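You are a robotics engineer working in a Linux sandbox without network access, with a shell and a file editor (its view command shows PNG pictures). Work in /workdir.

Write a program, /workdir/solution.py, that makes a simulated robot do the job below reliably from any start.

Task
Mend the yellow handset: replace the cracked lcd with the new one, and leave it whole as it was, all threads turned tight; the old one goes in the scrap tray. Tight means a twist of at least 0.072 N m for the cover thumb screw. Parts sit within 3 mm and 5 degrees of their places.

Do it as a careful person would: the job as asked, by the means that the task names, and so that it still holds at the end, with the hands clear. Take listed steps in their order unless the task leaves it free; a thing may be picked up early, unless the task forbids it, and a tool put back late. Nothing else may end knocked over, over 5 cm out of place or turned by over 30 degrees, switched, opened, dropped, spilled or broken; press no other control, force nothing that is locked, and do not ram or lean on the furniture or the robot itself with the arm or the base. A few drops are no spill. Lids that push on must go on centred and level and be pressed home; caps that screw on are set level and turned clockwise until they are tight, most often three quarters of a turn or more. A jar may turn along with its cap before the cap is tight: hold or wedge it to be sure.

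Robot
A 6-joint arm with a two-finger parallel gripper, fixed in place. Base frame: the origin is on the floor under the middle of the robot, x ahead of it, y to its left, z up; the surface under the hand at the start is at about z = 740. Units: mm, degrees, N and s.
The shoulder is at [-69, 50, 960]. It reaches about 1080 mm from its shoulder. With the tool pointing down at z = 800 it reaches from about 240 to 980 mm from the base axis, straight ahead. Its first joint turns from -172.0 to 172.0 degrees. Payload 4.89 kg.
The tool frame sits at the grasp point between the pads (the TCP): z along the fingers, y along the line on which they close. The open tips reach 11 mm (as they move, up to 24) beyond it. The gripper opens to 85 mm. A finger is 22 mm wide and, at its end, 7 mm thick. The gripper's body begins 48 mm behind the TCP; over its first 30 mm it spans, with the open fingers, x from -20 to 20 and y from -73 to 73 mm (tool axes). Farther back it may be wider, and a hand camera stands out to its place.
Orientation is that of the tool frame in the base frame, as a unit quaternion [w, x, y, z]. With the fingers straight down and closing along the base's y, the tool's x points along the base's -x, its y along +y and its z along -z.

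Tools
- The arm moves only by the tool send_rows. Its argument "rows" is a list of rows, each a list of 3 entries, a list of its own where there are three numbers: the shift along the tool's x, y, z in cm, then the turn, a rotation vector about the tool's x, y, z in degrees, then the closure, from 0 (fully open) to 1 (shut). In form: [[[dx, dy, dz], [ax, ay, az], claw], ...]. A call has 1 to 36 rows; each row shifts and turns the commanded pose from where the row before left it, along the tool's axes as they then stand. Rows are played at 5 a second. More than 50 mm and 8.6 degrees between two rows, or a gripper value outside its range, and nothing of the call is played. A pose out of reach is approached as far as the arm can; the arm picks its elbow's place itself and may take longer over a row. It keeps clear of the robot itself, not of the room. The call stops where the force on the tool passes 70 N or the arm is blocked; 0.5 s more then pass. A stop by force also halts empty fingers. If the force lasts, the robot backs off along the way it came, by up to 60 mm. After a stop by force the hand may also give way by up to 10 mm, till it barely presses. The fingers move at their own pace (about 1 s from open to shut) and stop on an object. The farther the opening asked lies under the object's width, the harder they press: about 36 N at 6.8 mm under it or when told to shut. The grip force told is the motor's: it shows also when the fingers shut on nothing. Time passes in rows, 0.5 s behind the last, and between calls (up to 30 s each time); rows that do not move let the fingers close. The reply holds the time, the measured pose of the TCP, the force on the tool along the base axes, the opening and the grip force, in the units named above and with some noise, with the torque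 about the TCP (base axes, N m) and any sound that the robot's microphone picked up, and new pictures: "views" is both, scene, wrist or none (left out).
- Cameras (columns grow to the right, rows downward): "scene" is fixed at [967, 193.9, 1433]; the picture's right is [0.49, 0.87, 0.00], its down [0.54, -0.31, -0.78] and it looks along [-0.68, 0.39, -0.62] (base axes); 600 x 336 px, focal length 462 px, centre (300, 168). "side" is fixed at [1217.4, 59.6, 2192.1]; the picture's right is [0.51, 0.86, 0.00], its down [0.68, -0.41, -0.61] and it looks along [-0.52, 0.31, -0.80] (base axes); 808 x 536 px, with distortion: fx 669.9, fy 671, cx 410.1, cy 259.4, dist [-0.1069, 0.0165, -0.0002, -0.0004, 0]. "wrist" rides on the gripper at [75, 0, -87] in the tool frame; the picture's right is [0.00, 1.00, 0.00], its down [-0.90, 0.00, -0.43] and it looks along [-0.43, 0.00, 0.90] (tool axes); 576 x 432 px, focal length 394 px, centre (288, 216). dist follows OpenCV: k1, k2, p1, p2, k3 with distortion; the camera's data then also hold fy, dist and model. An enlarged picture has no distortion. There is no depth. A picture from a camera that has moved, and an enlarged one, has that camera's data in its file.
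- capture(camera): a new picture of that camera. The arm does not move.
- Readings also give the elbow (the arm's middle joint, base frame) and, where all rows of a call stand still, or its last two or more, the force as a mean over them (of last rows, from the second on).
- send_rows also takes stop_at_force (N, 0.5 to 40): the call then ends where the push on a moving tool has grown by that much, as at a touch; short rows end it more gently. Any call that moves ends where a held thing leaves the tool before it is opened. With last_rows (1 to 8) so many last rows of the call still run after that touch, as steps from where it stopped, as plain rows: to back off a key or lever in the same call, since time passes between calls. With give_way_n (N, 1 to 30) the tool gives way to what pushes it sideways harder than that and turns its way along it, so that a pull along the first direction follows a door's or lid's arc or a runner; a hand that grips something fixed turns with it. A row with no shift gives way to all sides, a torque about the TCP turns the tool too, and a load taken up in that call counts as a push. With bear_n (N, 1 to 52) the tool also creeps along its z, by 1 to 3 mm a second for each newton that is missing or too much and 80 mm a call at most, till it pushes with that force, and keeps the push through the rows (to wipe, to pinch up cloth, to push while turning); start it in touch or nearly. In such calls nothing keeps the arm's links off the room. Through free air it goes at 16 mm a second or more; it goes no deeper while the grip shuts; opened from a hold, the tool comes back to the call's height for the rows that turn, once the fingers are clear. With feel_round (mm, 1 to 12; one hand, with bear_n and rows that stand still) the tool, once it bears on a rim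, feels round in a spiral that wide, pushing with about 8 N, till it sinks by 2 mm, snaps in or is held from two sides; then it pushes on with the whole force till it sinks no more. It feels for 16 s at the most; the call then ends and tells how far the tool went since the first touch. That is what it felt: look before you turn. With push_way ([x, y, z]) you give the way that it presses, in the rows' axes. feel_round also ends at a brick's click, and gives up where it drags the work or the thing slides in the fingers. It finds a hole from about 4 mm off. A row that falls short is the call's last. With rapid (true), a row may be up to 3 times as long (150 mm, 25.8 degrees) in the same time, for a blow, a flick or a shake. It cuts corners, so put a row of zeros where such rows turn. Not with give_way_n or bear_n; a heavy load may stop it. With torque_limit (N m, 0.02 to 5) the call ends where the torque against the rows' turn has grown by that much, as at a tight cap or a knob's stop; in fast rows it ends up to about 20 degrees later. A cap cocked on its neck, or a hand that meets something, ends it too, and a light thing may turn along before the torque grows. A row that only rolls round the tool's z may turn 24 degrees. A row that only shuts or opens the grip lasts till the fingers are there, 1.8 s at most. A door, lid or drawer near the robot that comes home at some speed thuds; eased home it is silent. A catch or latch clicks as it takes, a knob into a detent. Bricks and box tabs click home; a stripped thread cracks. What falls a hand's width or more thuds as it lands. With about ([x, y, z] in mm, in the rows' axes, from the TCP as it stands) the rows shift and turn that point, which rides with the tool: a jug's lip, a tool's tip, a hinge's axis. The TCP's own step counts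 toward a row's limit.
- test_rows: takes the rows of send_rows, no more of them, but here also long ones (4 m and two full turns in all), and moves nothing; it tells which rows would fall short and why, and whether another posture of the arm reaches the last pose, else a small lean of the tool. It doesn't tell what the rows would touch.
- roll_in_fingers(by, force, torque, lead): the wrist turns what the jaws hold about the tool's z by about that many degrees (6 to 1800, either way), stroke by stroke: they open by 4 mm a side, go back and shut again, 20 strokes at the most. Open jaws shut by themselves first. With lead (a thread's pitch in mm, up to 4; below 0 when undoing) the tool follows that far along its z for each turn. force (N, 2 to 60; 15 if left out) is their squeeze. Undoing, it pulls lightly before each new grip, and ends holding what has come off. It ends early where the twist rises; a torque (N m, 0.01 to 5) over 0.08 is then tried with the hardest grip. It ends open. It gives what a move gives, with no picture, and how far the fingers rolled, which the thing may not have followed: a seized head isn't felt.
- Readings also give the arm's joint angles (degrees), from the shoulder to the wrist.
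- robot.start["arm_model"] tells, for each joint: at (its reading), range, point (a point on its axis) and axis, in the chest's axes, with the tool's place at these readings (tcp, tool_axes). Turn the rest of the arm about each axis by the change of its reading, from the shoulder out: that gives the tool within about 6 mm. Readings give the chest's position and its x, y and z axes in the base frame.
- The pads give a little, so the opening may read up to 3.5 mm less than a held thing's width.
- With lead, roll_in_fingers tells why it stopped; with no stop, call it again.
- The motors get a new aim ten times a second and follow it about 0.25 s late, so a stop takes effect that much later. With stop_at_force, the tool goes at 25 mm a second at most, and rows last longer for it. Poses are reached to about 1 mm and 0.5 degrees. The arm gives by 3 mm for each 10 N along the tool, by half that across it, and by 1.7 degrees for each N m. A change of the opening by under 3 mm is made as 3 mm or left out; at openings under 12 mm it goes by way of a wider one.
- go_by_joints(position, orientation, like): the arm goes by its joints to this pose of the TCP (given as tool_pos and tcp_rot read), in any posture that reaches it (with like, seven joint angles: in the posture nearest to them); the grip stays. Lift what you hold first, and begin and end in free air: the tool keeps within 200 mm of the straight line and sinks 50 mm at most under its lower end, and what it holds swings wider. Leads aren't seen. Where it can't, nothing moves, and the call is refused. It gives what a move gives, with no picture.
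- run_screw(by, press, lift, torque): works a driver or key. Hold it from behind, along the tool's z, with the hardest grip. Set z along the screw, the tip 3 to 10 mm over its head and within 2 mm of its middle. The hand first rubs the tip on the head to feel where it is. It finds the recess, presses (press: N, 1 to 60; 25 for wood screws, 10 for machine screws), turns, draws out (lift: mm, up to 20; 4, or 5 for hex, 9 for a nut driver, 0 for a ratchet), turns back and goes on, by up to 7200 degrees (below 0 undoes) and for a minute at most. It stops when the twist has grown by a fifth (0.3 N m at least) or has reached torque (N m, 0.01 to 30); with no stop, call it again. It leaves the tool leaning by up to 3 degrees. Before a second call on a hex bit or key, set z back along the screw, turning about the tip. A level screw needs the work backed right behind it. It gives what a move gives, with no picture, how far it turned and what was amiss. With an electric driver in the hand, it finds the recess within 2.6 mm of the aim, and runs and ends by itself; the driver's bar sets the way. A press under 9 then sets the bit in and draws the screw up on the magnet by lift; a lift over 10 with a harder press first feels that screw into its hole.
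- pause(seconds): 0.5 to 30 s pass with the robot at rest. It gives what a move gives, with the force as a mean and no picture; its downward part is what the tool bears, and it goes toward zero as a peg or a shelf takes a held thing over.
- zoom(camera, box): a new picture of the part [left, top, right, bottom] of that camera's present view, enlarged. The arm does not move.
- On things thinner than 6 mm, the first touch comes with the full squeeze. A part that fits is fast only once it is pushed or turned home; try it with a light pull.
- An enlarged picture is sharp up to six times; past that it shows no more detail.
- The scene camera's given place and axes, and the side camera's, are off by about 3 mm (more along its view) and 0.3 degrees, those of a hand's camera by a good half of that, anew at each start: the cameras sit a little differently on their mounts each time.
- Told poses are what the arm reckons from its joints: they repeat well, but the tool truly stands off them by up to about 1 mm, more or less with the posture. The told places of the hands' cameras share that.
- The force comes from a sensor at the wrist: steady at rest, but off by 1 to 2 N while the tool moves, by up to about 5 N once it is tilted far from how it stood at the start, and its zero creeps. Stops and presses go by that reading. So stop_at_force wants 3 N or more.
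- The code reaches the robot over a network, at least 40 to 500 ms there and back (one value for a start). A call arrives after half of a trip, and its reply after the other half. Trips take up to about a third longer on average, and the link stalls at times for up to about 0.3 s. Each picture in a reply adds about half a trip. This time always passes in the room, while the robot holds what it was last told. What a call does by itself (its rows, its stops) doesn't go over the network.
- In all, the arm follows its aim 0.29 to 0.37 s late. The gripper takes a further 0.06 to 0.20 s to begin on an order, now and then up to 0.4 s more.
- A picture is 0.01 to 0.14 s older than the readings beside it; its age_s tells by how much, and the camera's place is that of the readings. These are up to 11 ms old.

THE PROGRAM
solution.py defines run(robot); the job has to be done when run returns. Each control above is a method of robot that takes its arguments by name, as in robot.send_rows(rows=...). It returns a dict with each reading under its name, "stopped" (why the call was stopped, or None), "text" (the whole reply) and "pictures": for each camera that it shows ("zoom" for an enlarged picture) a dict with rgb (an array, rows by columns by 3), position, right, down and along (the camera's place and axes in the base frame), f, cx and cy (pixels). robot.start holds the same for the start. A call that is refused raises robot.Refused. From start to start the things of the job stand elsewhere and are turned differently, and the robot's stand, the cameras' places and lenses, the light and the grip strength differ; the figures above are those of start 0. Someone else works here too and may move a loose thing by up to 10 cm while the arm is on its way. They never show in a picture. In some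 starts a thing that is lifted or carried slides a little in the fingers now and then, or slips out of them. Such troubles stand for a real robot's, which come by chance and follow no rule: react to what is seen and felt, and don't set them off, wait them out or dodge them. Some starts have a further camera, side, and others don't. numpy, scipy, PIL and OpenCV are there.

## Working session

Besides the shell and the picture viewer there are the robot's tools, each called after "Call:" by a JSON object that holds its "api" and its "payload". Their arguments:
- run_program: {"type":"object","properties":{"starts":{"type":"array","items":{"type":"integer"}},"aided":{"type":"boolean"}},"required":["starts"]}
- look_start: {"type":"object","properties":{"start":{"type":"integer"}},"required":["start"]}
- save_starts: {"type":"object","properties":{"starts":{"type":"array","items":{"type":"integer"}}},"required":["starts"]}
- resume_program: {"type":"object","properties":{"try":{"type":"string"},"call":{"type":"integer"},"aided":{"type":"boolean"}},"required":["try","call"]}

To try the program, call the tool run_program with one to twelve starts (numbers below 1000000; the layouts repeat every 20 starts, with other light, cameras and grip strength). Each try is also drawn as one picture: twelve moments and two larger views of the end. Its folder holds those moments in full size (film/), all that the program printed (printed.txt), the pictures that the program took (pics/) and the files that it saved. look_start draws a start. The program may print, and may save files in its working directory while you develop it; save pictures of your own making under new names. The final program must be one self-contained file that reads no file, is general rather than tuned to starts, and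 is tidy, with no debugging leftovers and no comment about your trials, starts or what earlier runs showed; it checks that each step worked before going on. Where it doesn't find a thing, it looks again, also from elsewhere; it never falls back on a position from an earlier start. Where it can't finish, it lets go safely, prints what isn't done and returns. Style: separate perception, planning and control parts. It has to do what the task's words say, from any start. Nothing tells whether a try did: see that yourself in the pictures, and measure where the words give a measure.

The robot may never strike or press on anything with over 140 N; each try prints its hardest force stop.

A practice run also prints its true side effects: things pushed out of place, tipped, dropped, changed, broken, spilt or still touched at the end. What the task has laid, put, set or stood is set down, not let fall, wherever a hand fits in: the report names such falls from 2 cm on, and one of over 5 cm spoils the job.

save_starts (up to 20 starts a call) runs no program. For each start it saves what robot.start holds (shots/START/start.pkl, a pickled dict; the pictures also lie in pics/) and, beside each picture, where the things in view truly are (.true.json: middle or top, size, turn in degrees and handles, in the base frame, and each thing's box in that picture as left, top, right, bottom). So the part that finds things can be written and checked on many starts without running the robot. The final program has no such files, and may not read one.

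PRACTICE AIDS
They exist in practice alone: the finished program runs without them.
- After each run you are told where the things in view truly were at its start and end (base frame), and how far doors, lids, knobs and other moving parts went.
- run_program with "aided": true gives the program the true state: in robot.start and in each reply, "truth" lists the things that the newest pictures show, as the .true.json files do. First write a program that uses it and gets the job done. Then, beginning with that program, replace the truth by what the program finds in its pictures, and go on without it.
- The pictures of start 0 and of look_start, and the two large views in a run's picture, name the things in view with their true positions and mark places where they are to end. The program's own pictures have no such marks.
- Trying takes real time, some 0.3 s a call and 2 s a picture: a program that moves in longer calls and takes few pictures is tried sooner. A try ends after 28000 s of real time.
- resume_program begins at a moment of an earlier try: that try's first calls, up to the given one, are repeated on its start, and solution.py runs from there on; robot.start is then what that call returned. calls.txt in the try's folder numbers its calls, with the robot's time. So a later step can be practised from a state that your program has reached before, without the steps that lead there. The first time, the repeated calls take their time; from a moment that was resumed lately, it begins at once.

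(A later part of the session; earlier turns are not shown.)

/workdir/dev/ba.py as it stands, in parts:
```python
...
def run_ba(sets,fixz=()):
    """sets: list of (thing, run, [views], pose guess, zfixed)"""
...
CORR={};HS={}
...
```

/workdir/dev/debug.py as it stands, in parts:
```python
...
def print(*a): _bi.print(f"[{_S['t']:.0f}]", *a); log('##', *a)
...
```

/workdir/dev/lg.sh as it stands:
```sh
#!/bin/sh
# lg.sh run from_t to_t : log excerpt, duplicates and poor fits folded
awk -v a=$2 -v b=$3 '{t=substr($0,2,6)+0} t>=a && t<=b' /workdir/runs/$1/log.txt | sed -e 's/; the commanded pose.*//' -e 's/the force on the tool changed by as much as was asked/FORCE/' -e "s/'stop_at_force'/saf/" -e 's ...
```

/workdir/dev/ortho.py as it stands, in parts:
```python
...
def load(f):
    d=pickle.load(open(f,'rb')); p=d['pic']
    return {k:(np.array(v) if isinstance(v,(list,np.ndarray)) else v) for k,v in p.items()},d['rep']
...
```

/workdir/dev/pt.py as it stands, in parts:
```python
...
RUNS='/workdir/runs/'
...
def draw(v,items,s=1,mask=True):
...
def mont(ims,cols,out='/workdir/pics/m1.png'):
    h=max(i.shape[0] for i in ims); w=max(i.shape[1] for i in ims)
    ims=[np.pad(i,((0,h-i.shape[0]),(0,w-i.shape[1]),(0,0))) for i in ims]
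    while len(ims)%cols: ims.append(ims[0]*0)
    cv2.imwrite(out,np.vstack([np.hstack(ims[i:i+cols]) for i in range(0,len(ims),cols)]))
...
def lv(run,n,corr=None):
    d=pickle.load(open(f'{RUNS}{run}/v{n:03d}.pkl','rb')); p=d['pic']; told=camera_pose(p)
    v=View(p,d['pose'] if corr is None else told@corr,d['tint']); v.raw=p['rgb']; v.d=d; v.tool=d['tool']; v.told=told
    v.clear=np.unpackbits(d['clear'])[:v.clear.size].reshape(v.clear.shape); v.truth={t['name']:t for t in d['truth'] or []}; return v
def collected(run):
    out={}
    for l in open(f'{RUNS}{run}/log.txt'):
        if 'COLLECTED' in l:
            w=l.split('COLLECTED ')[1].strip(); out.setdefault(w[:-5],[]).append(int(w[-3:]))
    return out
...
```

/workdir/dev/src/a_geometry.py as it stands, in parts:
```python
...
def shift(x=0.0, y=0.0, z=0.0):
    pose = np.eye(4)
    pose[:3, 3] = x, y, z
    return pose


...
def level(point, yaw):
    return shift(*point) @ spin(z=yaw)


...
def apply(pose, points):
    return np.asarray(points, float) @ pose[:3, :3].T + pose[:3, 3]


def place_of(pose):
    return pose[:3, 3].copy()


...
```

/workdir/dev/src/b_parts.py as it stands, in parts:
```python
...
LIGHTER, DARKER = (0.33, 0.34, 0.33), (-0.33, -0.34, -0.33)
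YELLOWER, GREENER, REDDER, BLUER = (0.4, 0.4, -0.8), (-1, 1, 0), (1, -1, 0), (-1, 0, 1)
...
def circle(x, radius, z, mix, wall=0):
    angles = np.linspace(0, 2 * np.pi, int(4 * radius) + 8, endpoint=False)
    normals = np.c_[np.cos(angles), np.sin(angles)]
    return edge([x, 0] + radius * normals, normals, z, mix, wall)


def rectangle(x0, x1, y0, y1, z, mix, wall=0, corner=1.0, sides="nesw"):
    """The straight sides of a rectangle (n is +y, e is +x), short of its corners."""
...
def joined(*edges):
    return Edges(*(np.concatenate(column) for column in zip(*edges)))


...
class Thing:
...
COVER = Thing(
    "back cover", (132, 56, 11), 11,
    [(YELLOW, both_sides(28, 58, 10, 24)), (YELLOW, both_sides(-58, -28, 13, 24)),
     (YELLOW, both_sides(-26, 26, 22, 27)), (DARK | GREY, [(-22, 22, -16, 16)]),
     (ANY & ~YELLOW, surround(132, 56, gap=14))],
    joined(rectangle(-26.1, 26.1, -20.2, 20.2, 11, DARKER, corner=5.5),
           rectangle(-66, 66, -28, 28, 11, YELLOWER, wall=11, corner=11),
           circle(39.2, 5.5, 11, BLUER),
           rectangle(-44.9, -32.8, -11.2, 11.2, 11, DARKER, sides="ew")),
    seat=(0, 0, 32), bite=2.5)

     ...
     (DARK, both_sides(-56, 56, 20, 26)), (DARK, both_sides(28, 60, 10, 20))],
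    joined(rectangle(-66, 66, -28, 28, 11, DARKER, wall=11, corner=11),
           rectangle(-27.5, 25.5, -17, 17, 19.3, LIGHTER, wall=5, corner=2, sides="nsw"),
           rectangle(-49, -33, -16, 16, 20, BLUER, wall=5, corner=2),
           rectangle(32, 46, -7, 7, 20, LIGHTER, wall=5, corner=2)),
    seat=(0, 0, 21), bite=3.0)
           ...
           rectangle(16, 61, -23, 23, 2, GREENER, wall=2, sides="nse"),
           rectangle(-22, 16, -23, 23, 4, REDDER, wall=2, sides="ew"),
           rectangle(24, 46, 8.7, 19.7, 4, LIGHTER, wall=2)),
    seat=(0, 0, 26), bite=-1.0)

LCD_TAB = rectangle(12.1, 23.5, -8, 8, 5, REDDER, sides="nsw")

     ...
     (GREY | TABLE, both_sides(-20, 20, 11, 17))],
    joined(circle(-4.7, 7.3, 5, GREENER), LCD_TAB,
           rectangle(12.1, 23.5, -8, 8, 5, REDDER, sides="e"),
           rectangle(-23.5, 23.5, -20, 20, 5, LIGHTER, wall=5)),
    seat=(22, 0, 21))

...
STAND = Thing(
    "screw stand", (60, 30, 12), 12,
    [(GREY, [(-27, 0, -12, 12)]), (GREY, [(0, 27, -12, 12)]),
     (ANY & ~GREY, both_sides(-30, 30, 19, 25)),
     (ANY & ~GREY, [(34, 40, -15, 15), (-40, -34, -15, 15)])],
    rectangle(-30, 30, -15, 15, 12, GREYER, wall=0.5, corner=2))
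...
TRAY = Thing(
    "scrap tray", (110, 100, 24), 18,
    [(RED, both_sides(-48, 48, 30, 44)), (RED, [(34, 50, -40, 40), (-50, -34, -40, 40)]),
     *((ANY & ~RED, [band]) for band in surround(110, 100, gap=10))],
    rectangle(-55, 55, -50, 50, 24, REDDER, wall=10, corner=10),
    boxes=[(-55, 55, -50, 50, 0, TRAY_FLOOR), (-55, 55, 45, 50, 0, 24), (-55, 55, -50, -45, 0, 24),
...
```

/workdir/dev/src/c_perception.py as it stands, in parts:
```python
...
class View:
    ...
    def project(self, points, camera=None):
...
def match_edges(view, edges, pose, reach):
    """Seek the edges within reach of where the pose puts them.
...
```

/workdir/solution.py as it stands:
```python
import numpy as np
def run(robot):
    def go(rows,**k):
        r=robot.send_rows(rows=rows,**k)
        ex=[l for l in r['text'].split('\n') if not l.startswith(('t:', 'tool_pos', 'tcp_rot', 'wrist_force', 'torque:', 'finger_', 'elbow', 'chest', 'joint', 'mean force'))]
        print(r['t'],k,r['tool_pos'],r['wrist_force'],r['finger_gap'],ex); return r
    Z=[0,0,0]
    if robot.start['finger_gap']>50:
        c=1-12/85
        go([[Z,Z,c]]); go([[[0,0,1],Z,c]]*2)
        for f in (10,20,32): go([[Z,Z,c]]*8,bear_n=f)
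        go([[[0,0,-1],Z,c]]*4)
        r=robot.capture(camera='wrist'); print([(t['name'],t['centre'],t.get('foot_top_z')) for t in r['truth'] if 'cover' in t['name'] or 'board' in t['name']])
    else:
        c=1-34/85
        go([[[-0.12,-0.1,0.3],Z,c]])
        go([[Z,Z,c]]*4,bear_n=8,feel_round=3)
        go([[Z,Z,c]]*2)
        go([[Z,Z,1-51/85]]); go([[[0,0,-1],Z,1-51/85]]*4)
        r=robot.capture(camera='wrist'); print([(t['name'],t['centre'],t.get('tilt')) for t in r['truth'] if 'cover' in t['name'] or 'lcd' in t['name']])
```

```bash
cd /workdir; python - <<'EOF'
import re
p='dev/src/b_parts.py'; s=open(p).read()
s=s.replace('''    "back cover", (132, 56, 11), 11,''','''    "back cover", (132, 56, 10), 10,''')
s=s.replace('''    joined(rectangle(-26.1, 26.1, -20.2, 20.2, 11, DARKER, corner=5.5),
           rectangle(-66, 66, -28, 28, 11, YELLOWER, wall=11, corner=11),
           circle(39.2, 5.5, 11, BLUER),
           rectangle(-44.9, -32.8, -11.2, 11.2, 11, DARKER, sides="ew")),
    seat=(0, 0, 32), bite=2.5)''','''    joined(rectangle(-26.5, 25.2, -20.15, 20.15, 10.45, DARKER, corner=5.5),
           rectangle(-66, 66, -28, 28, 10, YELLOWER, wall=10, corner=11),
           circle(38.65, 5.75, 10.5, BLUER),
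           rectangle(-45.15, -33, -11.2, 11.2, 10.5, DARKER, sides="ew")),
    seat=(0, 0, 33), bite=2.0)''')
s=s.replace('''    joined(rectangle(-66, 66, -28, 28, 11, DARKER, wall=11, corner=11),
           rectangle(-27.5, 25.5, -17, 17, 19.3, LIGHTER, wall=5, corner=2, sides="nsw"),
           rectangle(-49, -33, -16, 16, 20, BLUER, wall=5, corner=2),
           rectangle(32, 46, -7, 7, 20, LIGHTER, wall=5, corner=2)),''','''    joined(rectangle(-66, 66, -28, 28, 12, DARKER, wall=12, corner=11),
           rectangle(-27.8, 25.2, -17, 17, 19.5, LIGHTER, wall=5, corner=2, sides="nsw"),
           rectangle(-49.2, -33.2, -16, 16, 19.8, BLUER, wall=5, corner=2),
           rectangle(31.7, 45.7, -7, 7, 19.2, LIGHTER, wall=5, corner=2)),''')
s=s.replace('''           rectangle(-22, 16, -23, 23, 4, REDDER, wall=2, sides="ew"),
           rectangle(24, 46, 8.7, 19.7, 4, LIGHTER, wall=2)),''','''           rectangle(-22.3, 16.3, -23, 23, 4.2, REDDER, wall=2, sides="ew"),
           rectangle(24.1, 46.2, 9, 20.1, 4.1, LIGHTER, wall=2)),''')
s=s.replace('LCD_TAB = rectangle(12.1, 23.5, -8, 8, 5, REDDER, sides="nsw")','LCD_TAB = rectangle(12, 23.5, -8.05, 8.05, 5.2, REDDER, sides="nsw")')
s=s.replace('circle(-4.7, 7.3, 5, GREENER)','circle(-4.4, 7.25, 5.2, GREENER)').replace('rectangle(12.1, 23.5, -8, 8, 5, REDDER, sides="e")','rectangle(12, 23.5, -8, 8, 5.2, REDDER, sides="e")')
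s=s.replace('seat=(22, 0, 21)','seat=(22.5, 0, 21)')
open(p,'w').write(s)
EOF
cat > dev/ba2.py <<'EOF'
exec(open('/workdir/dev/ba.py').read().split("if __name__")[0])
HOLES=Thing('holes',(132,56,10),10,[],joined(COVER.edges,circle(-56,2.2,10.01,DARKER),circle(53,2.2,10.02,DARKER)))
sets=[]; ims=[]
for s in (0,2,3,9):
    run=f'017_start{s}'; c=collected(run); v=lv(run,c['back cover'][0]); CORR[run]=v.d['corr']; H=HS[run]=v.d['handset']
    ns=c['back cover']; vs=[lv(run,n) for n in ns+[ns[-1]+1,ns[-1]+2]]
    sets.append((HOLES,run,vs,H@shift(0.25,0,33),.05))
    allv=[lv(run,n) for n in range(6,ns[0])]+[lv(run,int(f[-7:-4])) for f in sorted(glob.glob(f'{RUNS}{run}/v*.pkl'))[-14:]]
    for th,key in ((STAND,'screw stand'),(TRAY,'scrap tray')):
        t=[x.truth[key] for x in allv if key in x.truth][0]
        off=place_of(H)-(*vs[0].truth['handset front cover']['centre'][:2],740)
        g=level(np.array([*t['centre'][:2],740])+off,t['yaw'])
        use=[x for x in allv if match_edges(x,th.edges,g,1.5)[3]>.6*len(th.edges.points)]
        print(run,key,len(use)); 
        if use: sets.append((th,run,use,g,.1))
        if s in (0,9):
            for x in use[:2]+use[-1:]:
                im=draw(x,[(th,g)],2,False); q=(x.project(apply(g,(0,0,10)))*2).astype(int); im=np.pad(im,((300,300),(300,300),(0,0))); ims.append(im[q[1]+110:q[1]+490,q[0]+140:q[0]+460])
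mont(ims,6)
run_ba(sets)
EOF
python dev/ba2.py
```

```text
017_start0 screw stand 15
017_start0 scrap tray 1
017_start2 screw stand 18
017_start2 scrap tray 1
017_start3 screw stand 16
017_start3 scrap tray 0
017_start9 screw stand 15
017_start9 scrap tray 3
holes
   (0, 1, 20.1, 10.45)        out -0.02 z 10.51 dx -0.00 n 528 mad 0.07
   (1, 0, 25.2, 10.45)        out +0.15 z 10.70 dx +0.00 n 384 mad 0.09
   (0, -1, 20.1, 10.45)       out +0.13 z 10.60 dx +0.00 n 528 mad 0.08
   (-1, 0, 26.5, 10.45)       out -0.10 z 10.62 dx +0.00 n 384 mad 0.06
   (0, 1, 28.0, 10.0)         out -0.02 z 10.06 dx -0.00 n 1140 mad 0.08
   (1, 0, 66.0, 10.0)         out -0.01 z 10.52 dx -0.00 n 381 mad 0.13
   (0, -1, 28.0, 10.0)        out -0.02 z 10.09 dx +0.00 n 1136 mad 0.07
   (-1, 0, 66.0, 10.0)        out -0.00 z 10.20 dx +0.00 n 247 mad 0.10
   ('circ', 10.5)             out -0.00 z 10.66 dx +0.18 n 744 mad 0.08
   (1, 0, -33.0, 10.5)        out +0.09 z 10.62 dx +0.00 n 288 mad 0.07
   (-1, 0, 45.1, 10.5)        out -0.09 z 10.69 dx +0.00 n 288 mad 0.04
   ('circ', 10.01)            out -0.04 z 10.69 dx -0.10 n 384 mad 0.09
   ('circ', 10.02)            out -0.07 z 10.61 dx +0.22 n 384 mad 0.11
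screw stand
   (0, 1, 15.0, 12.0)         out -0.11 z 12.82 dx -0.00 n 1775 mad 0.16
   (1, 0, 30.0, 12.0)         out -0.02 z 11.91 dx -0.00 n 929 mad 0.13
   (0, -1, 15.0, 12.0)        out -0.11 z 12.26 dx +0.00 n 1776 mad 0.09
   (-1, 0, 30.0, 12.0)        out -0.02 z 12.49 dx +0.00 n 783 mad 0.10
scrap tray
   (0, 1, 50.0, 24.0)         out +0.01 z 23.54 dx -0.00 n 235 mad 0.05
   (1, 0, 55.0, 24.0)         out +0.00 z 24.00 dx +0.00 n 84 mad 0.02
   (0, -1, 50.0, 24.0)        out +0.01 z 24.01 dx +0.00 n 235 mad 0.05
   (-1, 0, 55.0, 24.0)        out +0.00 z 23.94 dx -0.00 n 126 mad 0.08
017_start0 corr [ 0.51 -0.08  0.96  0.02 -0.16  0.02]
017_start2 corr [ 0.47 -0.49  0.87 -0.13 -0.1  -0.16]
017_start3 corr [ 0.29  0.22  1.33  0.03 -0.13 -0.07]
017_start9 corr [ 0.53 -0.2   0.69 -0.06 -0.17 -0.02]
holes 017_start0 [ 0.35 -0.25 33.  ] yaw -0.01 tilt -0.0,-0.0
screw stand 017_start0 [  0.62 114.79  -0.01] yaw -0.03 tilt 0.0,-0.0
scrap tray 017_start0 [200.43 114.62   0.  ] yaw -0.04 tilt 0.0,0.0
holes 017_start2 [-0.27  0.02 33.  ] yaw 0.20 tilt -0.0,-0.0
screw stand 017_start2 [  0.21 114.9    0.  ] yaw 0.19 tilt 0.0,0.0
scrap tray 017_start2 [199.55 115.66  -0.01] yaw 0.17 tilt 0.0,0.0
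holes 017_start3 [ 0.15  0.08 32.99] yaw 0.12 tilt 0.0,0.0
screw stand 017_start3 [  0.58 115.05   0.03] yaw 0.19 tilt 0.0,-0.0
holes 017_start9 [ 0.05  0.03 33.01] yaw -0.13 tilt 0.0,0.0
screw stand 017_start9 [  0.3  115.13  -0.03] yaw 0.04 tilt -0.0,0.0
scrap tray 017_start9 [   6.34 -107.87    0.  ] yaw 169.02 tilt -0.0,-0.0
```

View /workdir/pics/m1.png

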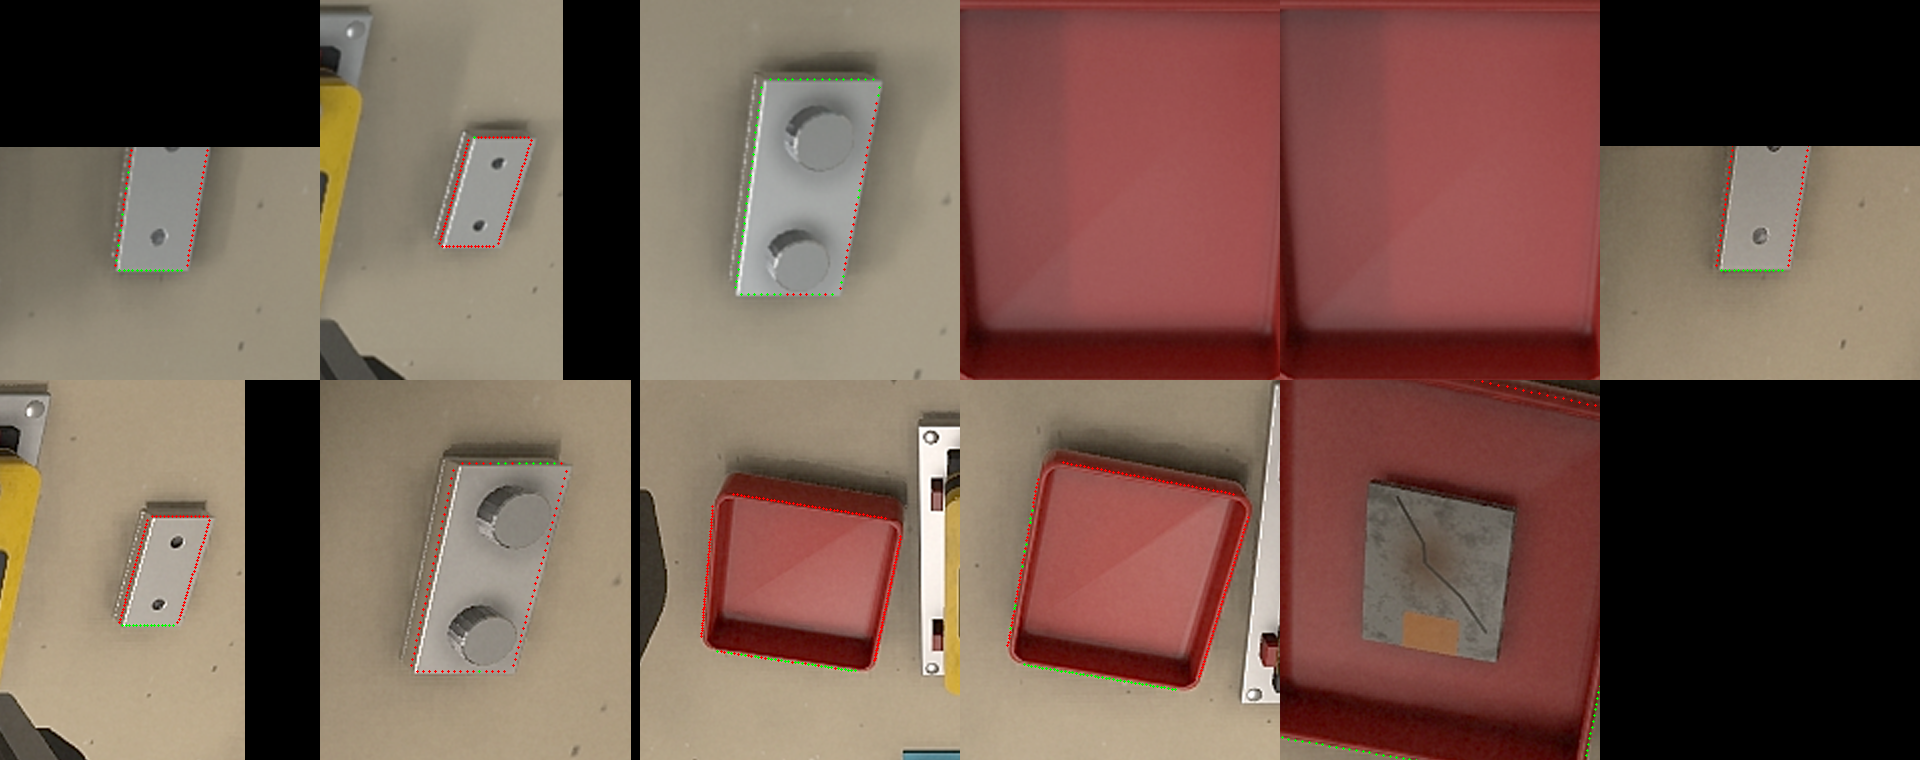

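```bash
cd /workdir; dev/lg.sh 017_start2 508 530 0.6 | cut -c1-200; python - <<'EOF'
import pickle
s=pickle.load(open('shots/0/start.pkl','rb')); print(s.keys()); print(s['arm_model'])
EOF
```

```text
[ 508.8 c270] r8 {saf: 15} p=[461.8, 555.4, 812.1] j6=43.4 F=[1.3, 0.3, -0.5] Tz=-0.04 gap=39.9 ff=21.2
[ 508.8 c270] > check_load
[ 508.8 c271] view v065 wrist
[ 508.8 c271] fit old LCD ['v065'] [458.7 556.13 796.2 ] y-0.09 t-0.3,17.1 sup 0.67 seen 0.39
[ 508.8 c271] fit old LCD ['v065'] [458.55 556.14 796.41] y-0.08 t-0.2,17.3 sup 0.65 seen 0.39
[ 508.8 c271] fit old LCD ['v065'] [458.85 556.14 796.01] y-0.12 t-0.2,17.1 sup 0.64 seen 0.38
[ 508.8 c271] fit old LCD ['v065'] [458.72 556.14 796.15] y-0.12 t-0.3,17.0 sup 0.66 seen 0.40
[ 508.8 c271] fit old LCD ['v065'] [459.13 556.14 795.66] y-0.12 t-0.3,17.0 sup 0.67 seen 0.38
[ 508.8 c271] < check_load [ 3.18 0.36 15.96] y-0.43 t0.4,17.1 
[ 508.8 c271] > plan_scrap_place [ 3.18 0.36 15.96] y-0.43 t0.4,17.1 -0.03085489922510819
[ 508.8 c271] < plan_scrap_place [638.86 670.98 752.35] y-0.13 t0.0,0.0 
[ 508.8 c271] > set_down [638.86 670.98 752.35] y-0.13 t0.0,0.0 743.3369162889323
[ 512.9 c272] r13 p=[636.9, 670.8, 797.2] j6=42.7 F=[0.7, -0.8, -0.5] Tz=0.02 gap=39.9 ff=20.8
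[ 512.9 c272] > check_load
[ 512.9 c273] view v066 wrist
[ 512.9 c273] fit old LCD ['v066'] [637.46 671.46 781.99] y0.04 t0.1,-0.1 sup 0.63 seen 0.39
[ 512.9 c273] fit old LCD ['v066'] [637.35 671.44 782.08] y0.12 t0.1,0.0 sup 0.63 seen 0.39
[ 512.9 c273] fit old LCD ['v066'] [637.47 671.48 781.99] y-0.05 t0.0,-0.1 sup 0.61 seen 0.40
[ 512.9 c273] fit old LCD ['v066'] [637.85 671.47 781.71] y-0.04 t0.0,-0.3 sup 0.61 seen 0.40
[ 512.9 c273] < check_load [ 3.72 0.35 15.34] y-0.42 t0.4,17.1 
[ 514.5 c274] r1 p=[637.1, 669.9, 797.6] j6=42.7 F=[0.4, -0.5, -0.5] Tz=0.01 gap=39.9 ff=20.6
[ 517.7 c275] r16 {saf: 3.5} p=[637.6, 670.5, 772.3] j6=42.7 F=[1.1, -0.7, 0.4] Tz=0.04 gap=39.9 ff=20.7 stopped in row 13: FORCE
[ 519.0 c276] r2 p=[637.5, 670.6, 792.3] j6=42.7 F=[0.5, -0.3, -0.8] Tz=-0.01 gap=39.9 ff=20.7
[ 519.0 c276] < set_down False 
[ 519.0 c276] ## While scrapping the old LCD: the old LCD met something above the tray's floor.
[ 519.0 c276] > make_safe
[ 519.0 c276] > plan_spot old LCD [ 3.72 0.35 15.34] y-0.42 t0.4,17.1 [638.5 671.14 776.56] y0.15 t0.2,-0.2
[ 519.0 c276] < plan_spot [755.24 631.13 739.34] y-0.17 t0.0,0.0 truth [643.0, 670.0, 779.0] y0.0 t17
[ 519.0 c276] > set_down [755.24 631.13 739.34] y-0.17 t0.0,0.0 739.3369162889323
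[ 521.6 c277] r9 p=[753.6, 630.6, 796.4] j6=35.7 F=[0.5, -0.9, -0.3] Tz=0.04 gap=39.9 ff=21.0
[ 521.6 c277] > check_load
[ 521.6 c278] view v067 wrist
[ 521.6 c278] fit old LCD ['v067'] [754.84 631.21 781.07] y-0.01 t0.0,0.2 sup 0.62 seen 0.38
[ 521.6 c278] fit old LCD ['v067'] [758.34 631.31 776.8 ] y-0.25 t0.4,-16.5 sup 0.84 seen 0.45
[ 521.6 c278] fit old LCD ['v067'] [758.66 631.3 776.58] y-0.25 t0.4,-16.7 sup 0.84 seen 0.45
[ 521.6 c278] fit old LCD ['v067'] [758.41 631.19 780.99] y-0.08 t0.2,-2.7 sup 0.67 seen 0.38
[ 521.6 c278] fit old LCD ['v067'] [754.74 631.19 781.15] y0.07 t0.1,0.3 sup 0.62 seen 0.38
[ 521.6 c278] fit old LCD ['v067'] [758.62 631.29 776.61] y-0.17 t0.4,-16.6 sup 0.84 seen 0.45
[ 521.6 c278] fit old LCD ['v067'] [758.27 631.32 776.85] y-0.26 t0.4,-16.5 sup 0.84 seen 0.45
[ 521.6 c278] < check_load [ 1.6 0.45 20.43] y-0.03 t0.2,0.6 
[ 523.5 c279] r2 p=[754.2, 629.6, 796.9] j6=34.7 F=[0.4, 0.1, -0.1] Tz=-0.02 gap=39.9 ff=20.7 out of reach, approached as far as the arm can: row 2 (row 2: joint 3 at its end (1 is at the sh
[ 524.5 c280] r1 p=[754.2, 629.6, 796.7] j6=34.7 F=[0.9, 0.1, 0.2] Tz=-0.01 gap=39.9 ff=21.2 out of reach, approached as far as the arm can: row 1 (row 1: joint 3 at its end (1 is at the sho
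[ 525.5 c281] r1 p=[753.2, 629.0, 796.6] j6=34.5 F=[0.6, -0.2, -0.1] Tz=-0.01 gap=39.9 ff=21.0 out of reach, approached as far as the arm can: row 1 (row 1: joint 3 at its end (1 is at the s
[ 525.5 c281] ## Not done, from scrapping the old LCD on: the arm does not get to where it is sent.
[ 526.9 c282] r6 p=[751.6, 627.4, 829.2] j6=34.5 F=[0.6, -0.5, -0.8] Tz=-0.03 gap=39.9 ff=21.3 out of reach, approached as far as the arm can: row 3 (row 3: joint 3 at its end (1 is at the s
[ 528.1 c283] r4 p=[751.2, 626.5, 846.3] j6=34.5 F=[0.0, -1.0, -0.5] Tz=-0.03 gap=39.9 ff=20.6 out of reach, approached as far as the arm can: row 2 (row 2: joint 3 at its end (1 is at the s
[ 529.1 c284] r3 p=[749.8, 626.1, 855.8] j6=34.5 F=[0.6, -0.4, -0.7] Tz=-0.03 gap=39.9 ff=21.2 out of reach, approached as far as the arm can: row 1 (row 1: joint 3 at its end (1 is at the s
[ 529.1 c284] Traceback (most recent call last):
dict_keys(['stopped', 'text', 't', 'tool_pos', 'tcp_rot', 'wrist_force', 'torque', 'finger_gap', 'finger_force', 'joint angles', 'elbow', 'chest position', 'chest axes', 'pictures', 'arm_model'])
{'at': [68.7, 14.66, 0.0, 90.05, 104.77, 89.97, 68.69], 'range': [[-170.0, 170.0], [-95.0, 112.0], [0.0, 0.0], [2.0, 164.0], [-66.0, 273.0], [-170.0, 170.0], [-175.0, 175.0]], 'point': [[60.0, 0.0, 0.0], [-68.6, 50.1, 0.0], [-68.6, 50.1, 0.0], [92.6, 102.8, 411.2], [230.3, 456.0, 311.6], [112.0, 502.2, 311.6], [148.3, 595.4, 211.6]], 'axis': [[0.0, 0.0, 1.0], [-0.9317, 0.3633, 0.0], [0.0, 0.0, 0.0], [-0.9317, 0.3633, 0.0], [0.9317, -0.3633, 0.0], [-0.3633, -0.9317, -0.0009], [-0.0001, 0.001, -1.0]], 'slides': [False, False, False, False, False, False, False], 'tcp': [148.3, 595.6, 69.6], 'tool_axes': [[-1.0, 0.0, 0.0001], [0.0, 1.0, 0.001], [-0.0001, 0.001, -1.0]]}
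```

```bash
cd /workdir; wc -l dev/src/*; cat dev/build.sh; cat dev/src/a_geometry.py dev/src/b_parts.py
```

```text
   89 dev/src/a_geometry.py
  193 dev/src/b_parts.py
  262 dev/src/c_perception.py
  243 dev/src/d_planning.py
  139 dev/src/e_control.py
  495 dev/src/f_job.py
 1421 total
#!/bin/sh
# build.sh [extra files]: solution.py = src + extras
cd /workdir && cat dev/src/[a-z]_*.py "$@" > solution.py && python -m py_compile solution.py && wc -l solution.py
"""Replace the cracked LCD of the yellow handset.

The two thumb screws go into their stand; back cover, chassis and main board are laid on free
spots of the table; the old LCD goes into the scrap tray and the new one into its pocket; then
all is put back in reverse order and the screws are tightened.

Units are mm, degrees, N and N m. A pose is a 4 x 4 matrix in the base frame. A thing's frame
has its origin in the middle of its underside, with x along its length.
"""
import itertools
from collections import namedtuple
from dataclasses import dataclass
from functools import cached_property

import cv2
import numpy as np
from scipy.spatial.transform import Rotation


class Setback(Exception):
    """A step went wrong in a way that another attempt may put right."""


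class Failure(Exception):
    """The job cannot go on."""


# ======================================================================================
# Geometry
# ======================================================================================

def shift(x=0.0, y=0.0, z=0.0):
    pose = np.eye(4)
    pose[:3, 3] = x, y, z
    return pose


def spin(x=0.0, y=0.0, z=0.0):
    pose = np.eye(4)
    pose[:3, :3] = Rotation.from_rotvec([x, y, z], degrees=True).as_matrix()
    return pose


def nudge(step):
    """The pose for three shifts followed by a rotation vector."""
    return shift(*step[:3]) @ spin(*step[3:])


def level(point, yaw):
    return shift(*point) @ spin(z=yaw)


DOWN = spin(y=180)
inv = np.linalg.inv


def apply(pose, points):
    return np.asarray(points, float) @ pose[:3, :3].T + pose[:3, 3]


def place_of(pose):
    return pose[:3, 3].copy()


def turn_of(pose):
    return Rotation.from_matrix(pose[:3, :3]).as_rotvec(degrees=True)


def yaw_of(pose):
    """The heading of a thing, or of a tool that points down, told by its y axis."""
    return float(np.degrees(np.arctan2(-pose[0, 1], pose[1, 1])))


def tilt_of(pose):
    return float(np.degrees(np.arccos(min(1.0, abs(pose[2, 2])))))


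def wrap(angle):
    return (angle + 180.0) % 360.0 - 180.0


def raised(pose, height):
    return shift(z=height) @ pose


def lattice(xs, ys, zs):
    return np.stack(np.meshgrid(xs, ys, zs, indexing="ij"), -1).reshape(-1, 3).astype(float)


# ======================================================================================
# The things on the bench: sizes, colours and markings
# ======================================================================================

# Colour classes, as bits.
TABLE, GREY, DARK, YELLOW, ORANGE, RED, GREEN, CYAN, BLUE, OTHER = (1 << i for i in range(10))
ANY = (1 << 10) - 1

# Mixes of red, green and blue that make one side of an edge brighter than the other.
LIGHTER, DARKER = (0.33, 0.34, 0.33), (-0.33, -0.34, -0.33)
YELLOWER, GREENER, REDDER, BLUER = (0.4, 0.4, -0.8), (-1, 1, 0), (1, -1, 0), (-1, 0, 1)
GREYER = (-2, 0, 2)

# One row per sample: where it lies, the way out across it, the mix that is brighter inside,
# and the height of the wall below it (0 for a marking).
Edges = namedtuple("Edges", "points normals mixes walls")


def edge(points, normals, z, mix, wall):
    count = len(points)
    return Edges(np.c_[points, np.full(count, z)], np.c_[normals, np.zeros(count)],
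                 np.tile(np.array(mix, float), (count, 1)), np.full(count, float(wall)))


def circle(x, radius, z, mix, wall=0):
    angles = np.linspace(0, 2 * np.pi, int(4 * radius) + 8, endpoint=False)
    normals = np.c_[np.cos(angles), np.sin(angles)]
    return edge([x, 0] + radius * normals, normals, z, mix, wall)


def rectangle(x0, x1, y0, y1, z, mix, wall=0, corner=1.0, sides="nesw"):
    """The straight sides of a rectangle (n is +y, e is +x), short of its corners."""
    points, normals = [], []
    for side in sides:
        low, high = (x0, x1) if side in "ns" else (y0, y1)
        for t in np.linspace(low + corner, high - corner, int((high - low - 2 * corner) / 2) + 2):
            points.append({"n": (t, y1), "s": (t, y0), "e": (x1, t), "w": (x0, t)}[side])
            normals.append({"n": (0, 1), "s": (0, -1), "e": (1, 0), "w": (-1, 0)}[side])
    return edge(np.array(points), np.array(normals), z, mix, wall)


def joined(*edges):
    return Edges(*(np.concatenate(column) for column in zip(*edges)))


def both_sides(x0, x1, y0, y1):
    return [(x0, x1, y0, y1), (x0, x1, -y1, -y0)]


def surround(length, width, gap=4, band=6):
    x, y = length / 2 + gap, width / 2 + gap
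    return both_sides(-x, x, y, y + band) + [(x, x + band, -y, y), (-x - band, -x, -y, y)]


@dataclass(frozen=True, eq=False)
class Thing:
    name: str
    size: tuple              # length, width, height
    face: float              # height at which its colours are seen
    patches: list            # (colour classes, rectangles x0 x1 y0 y1) to find it by
    edges: Edges             # to measure it by
    boxes: list = None       # x0 x1 y0 y1 z0 z1, where it is no plain block
    seat: tuple = None       # its place in the handset's frame
    bite: float = 0.7        # height of the fingertips over its underside in the usual grip

    @cached_property
    def corners(self):
        length, width, height = self.size
        return lattice([-length / 2, length / 2], [-width / 2, width / 2], [0, height])

    @cached_property
    def solids(self):
        return self.boxes or [tuple(np.c_[self.corners.min(0), self.corners.max(0)].ravel())]


COVER = Thing(
    "back cover", (132, 56, 10), 10,
    [(YELLOW, both_sides(28, 58, 10, 24)), (YELLOW, both_sides(-58, -28, 13, 24)),
     (YELLOW, both_sides(-26, 26, 22, 27)), (DARK | GREY, [(-22, 22, -16, 16)]),
     (ANY & ~YELLOW, surround(132, 56, gap=14))],
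    joined(rectangle(-26.5, 25.2, -20.15, 20.15, 10.45, DARKER, corner=5.5),
           rectangle(-66, 66, -28, 28, 10, YELLOWER, wall=10, corner=11),
           circle(38.65, 5.75, 10.5, BLUER),
           rectangle(-45.15, -33, -11.2, 11.2, 10.5, DARKER, sides="ew")),
    seat=(0, 0, 33), bite=2.0)

CHASSIS = Thing(
    "chassis", (132, 56, 20), 18,
    [(BLUE | CYAN, both_sides(-48, -34, 11, 15)), (GREY | TABLE, [(-25, 15, -14, 14)]),
     (DARK, both_sides(-56, 56, 20, 26)), (DARK, both_sides(28, 60, 10, 20))],
    joined(rectangle(-66, 66, -28, 28, 12, DARKER, wall=12, corner=11),
           rectangle(-27.8, 25.2, -17, 17, 19.5, LIGHTER, wall=5, corner=2, sides="nsw"),
           rectangle(-49.2, -33.2, -16, 16, 19.8, BLUER, wall=5, corner=2),
           rectangle(31.7, 45.7, -7, 7, 19.2, LIGHTER, wall=5, corner=2)),
    seat=(0, 0, 21), bite=3.0)

BOARD = Thing(
    "main board", (122, 46, 4), 3,
    [(GREEN, [(-58, -24, -20, 20)]), (GREEN, [(18, 58, -20, 6)]),
     (ANY & ~GREEN, [(-19, 13, -20, 20)]), (GREY | TABLE, [(26, 44, 10, 18)])],
    joined(rectangle(-61, -22, -23, 23, 2, GREENER, wall=2, sides="nsw"),
           rectangle(16, 61, -23, 23, 2, GREENER, wall=2, sides="nse"),
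           rectangle(-22.3, 16.3, -23, 23, 4.2, REDDER, wall=2, sides="ew"),
           rectangle(24.1, 46.2, 9, 20.1, 4.1, LIGHTER, wall=2)),
    seat=(0, 0, 26), bite=-1.0)

LCD_TAB = rectangle(12, 23.5, -8.05, 8.05, 5.2, REDDER, sides="nsw")

NEW_LCD = Thing(
    "new LCD", (47, 40, 5), 5,
    [(GREEN, [(-8.7, -0.7, -4, 4)]), (ORANGE, [(14, 21, -5, 5)]),
     (GREY | TABLE, both_sides(-20, 20, 11, 17))],
    joined(circle(-4.4, 7.25, 5.2, GREENER), LCD_TAB,
           rectangle(12, 23.5, -8, 8, 5.2, REDDER, sides="e"),
           rectangle(-23.5, 23.5, -20, 20, 5, LIGHTER, wall=5)),
    seat=(22.5, 0, 21))

OLD_LCD = Thing(
    "old LCD", (47, 40, 5), 5,
    [(ORANGE, [(14, 21, -5, 5)]), (GREY | TABLE, both_sides(-20, 20, 11, 17)),
     (GREY | TABLE, both_sides(13, 21, 11, 17)), (ANY & ~GREEN, [(-8.7, -0.7, -4, 4)]),
     (GREY | TABLE | DARK, [(-21, -12, -17, 17)])],
    joined(LCD_TAB, rectangle(-23.5, 23.5, -20, 20, 5, LIGHTER, wall=5)),
    seat=(22.5, 0, 21))

STAND_HOLES = (-17.0, 17.0)

STAND = Thing(
    "screw stand", (60, 30, 12), 12,
    [(GREY, [(-27, 0, -12, 12)]), (GREY, [(0, 27, -12, 12)]),
     (ANY & ~GREY, both_sides(-30, 30, 19, 25)),
     (ANY & ~GREY, [(34, 40, -15, 15), (-40, -34, -15, 15)])],
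    rectangle(-30, 30, -15, 15, 12, GREYER, wall=0.5, corner=2))

TRAY_FLOOR = 4.0

TRAY = Thing(
    "scrap tray", (110, 100, 24), 18,
    [(RED, both_sides(-48, 48, 30, 44)), (RED, [(34, 50, -40, 40), (-50, -34, -40, 40)]),
     *((ANY & ~RED, [band]) for band in surround(110, 100, gap=10))],
    rectangle(-55, 55, -50, 50, 24, REDDER, wall=10, corner=10),
    boxes=[(-55, 55, -50, 50, 0, TRAY_FLOOR), (-55, 55, 45, 50, 0, 24), (-55, 55, -50, -45, 0, 24),
           (50, 55, -50, 50, 0, 24), (-55, -50, -50, 50, 0, 24)])


def parts_rest(name, length, width, rail):
    x, y = length / 2, width / 2
    return Thing(
        name, (length, width, 12), 5,
        [(CYAN | BLUE, [(3 - x, x - 3, 3 - y, y - 3)]),
         *((ANY & ~(CYAN | BLUE), [band]) for band in surround(length, width))],
        rectangle(-x, x, -y, y, 3, BLUER, wall=1, corner=2),
        boxes=[(-x, x, -y, y, 0, 3), (4 - x, x - 4, rail - 3, rail + 3, 0, 12),
               (4 - x, x - 4, -rail - 3, 3 - rail, 0, 12)])


SHORT_REST = parts_rest("short parts rest", 80, 58, 17)
LONG_REST = parts_rest("long parts rest", 290, 64, 20)

# The handset's frame lies on the table under its middle, with x toward its camera end.
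JIG_BOXES = [(-88, 88, -42, 42, 0, 6), (-72, 72, -28, 28, 0, 21),
             (-54, -38, -35, 35, 0, 24), (38, 54, -35, 35, 0, 24), (-73, 73, -16, 16, 0, 21)]
POSTS = (-56.0, 53.0)
POST_TOP = 41.0
COVER_TOP = 43.0

SCREW_HEAD_WIDTH = 15.0
SCREW_HEAD_HEIGHT = 9.0
SCREW_SHANK = 7.0
SCREW_PITCH = 0.7
SCREW_TRAVEL = 4.0


# ======================================================================================
# The hand's shape, in the tool's frame
# ======================================================================================

FULL_GAP = 85.0


def tip_reach(gap):
    """How far the fingertips reach past the TCP; the fingers swing on links as they close."""
    return np.sqrt(57.5 ** 2 - (37 - (FULL_GAP - gap) / 2) ** 2) - 32.9


def finger_sections(gap):
    """Cross sections of one finger from its tip upward: z, half width, inner y, outer y."""
    tip, inner = tip_reach(gap), gap / 2
    return np.array([(tip, 11, inner, inner + 7), (tip - 20, 11, inner, inner + 13),
                     (tip - 37, 11, inner, inner + 15), (tip - 45, 17, inner, inner + 28),
                     (-48, 20, inner - 6, 73)])
```

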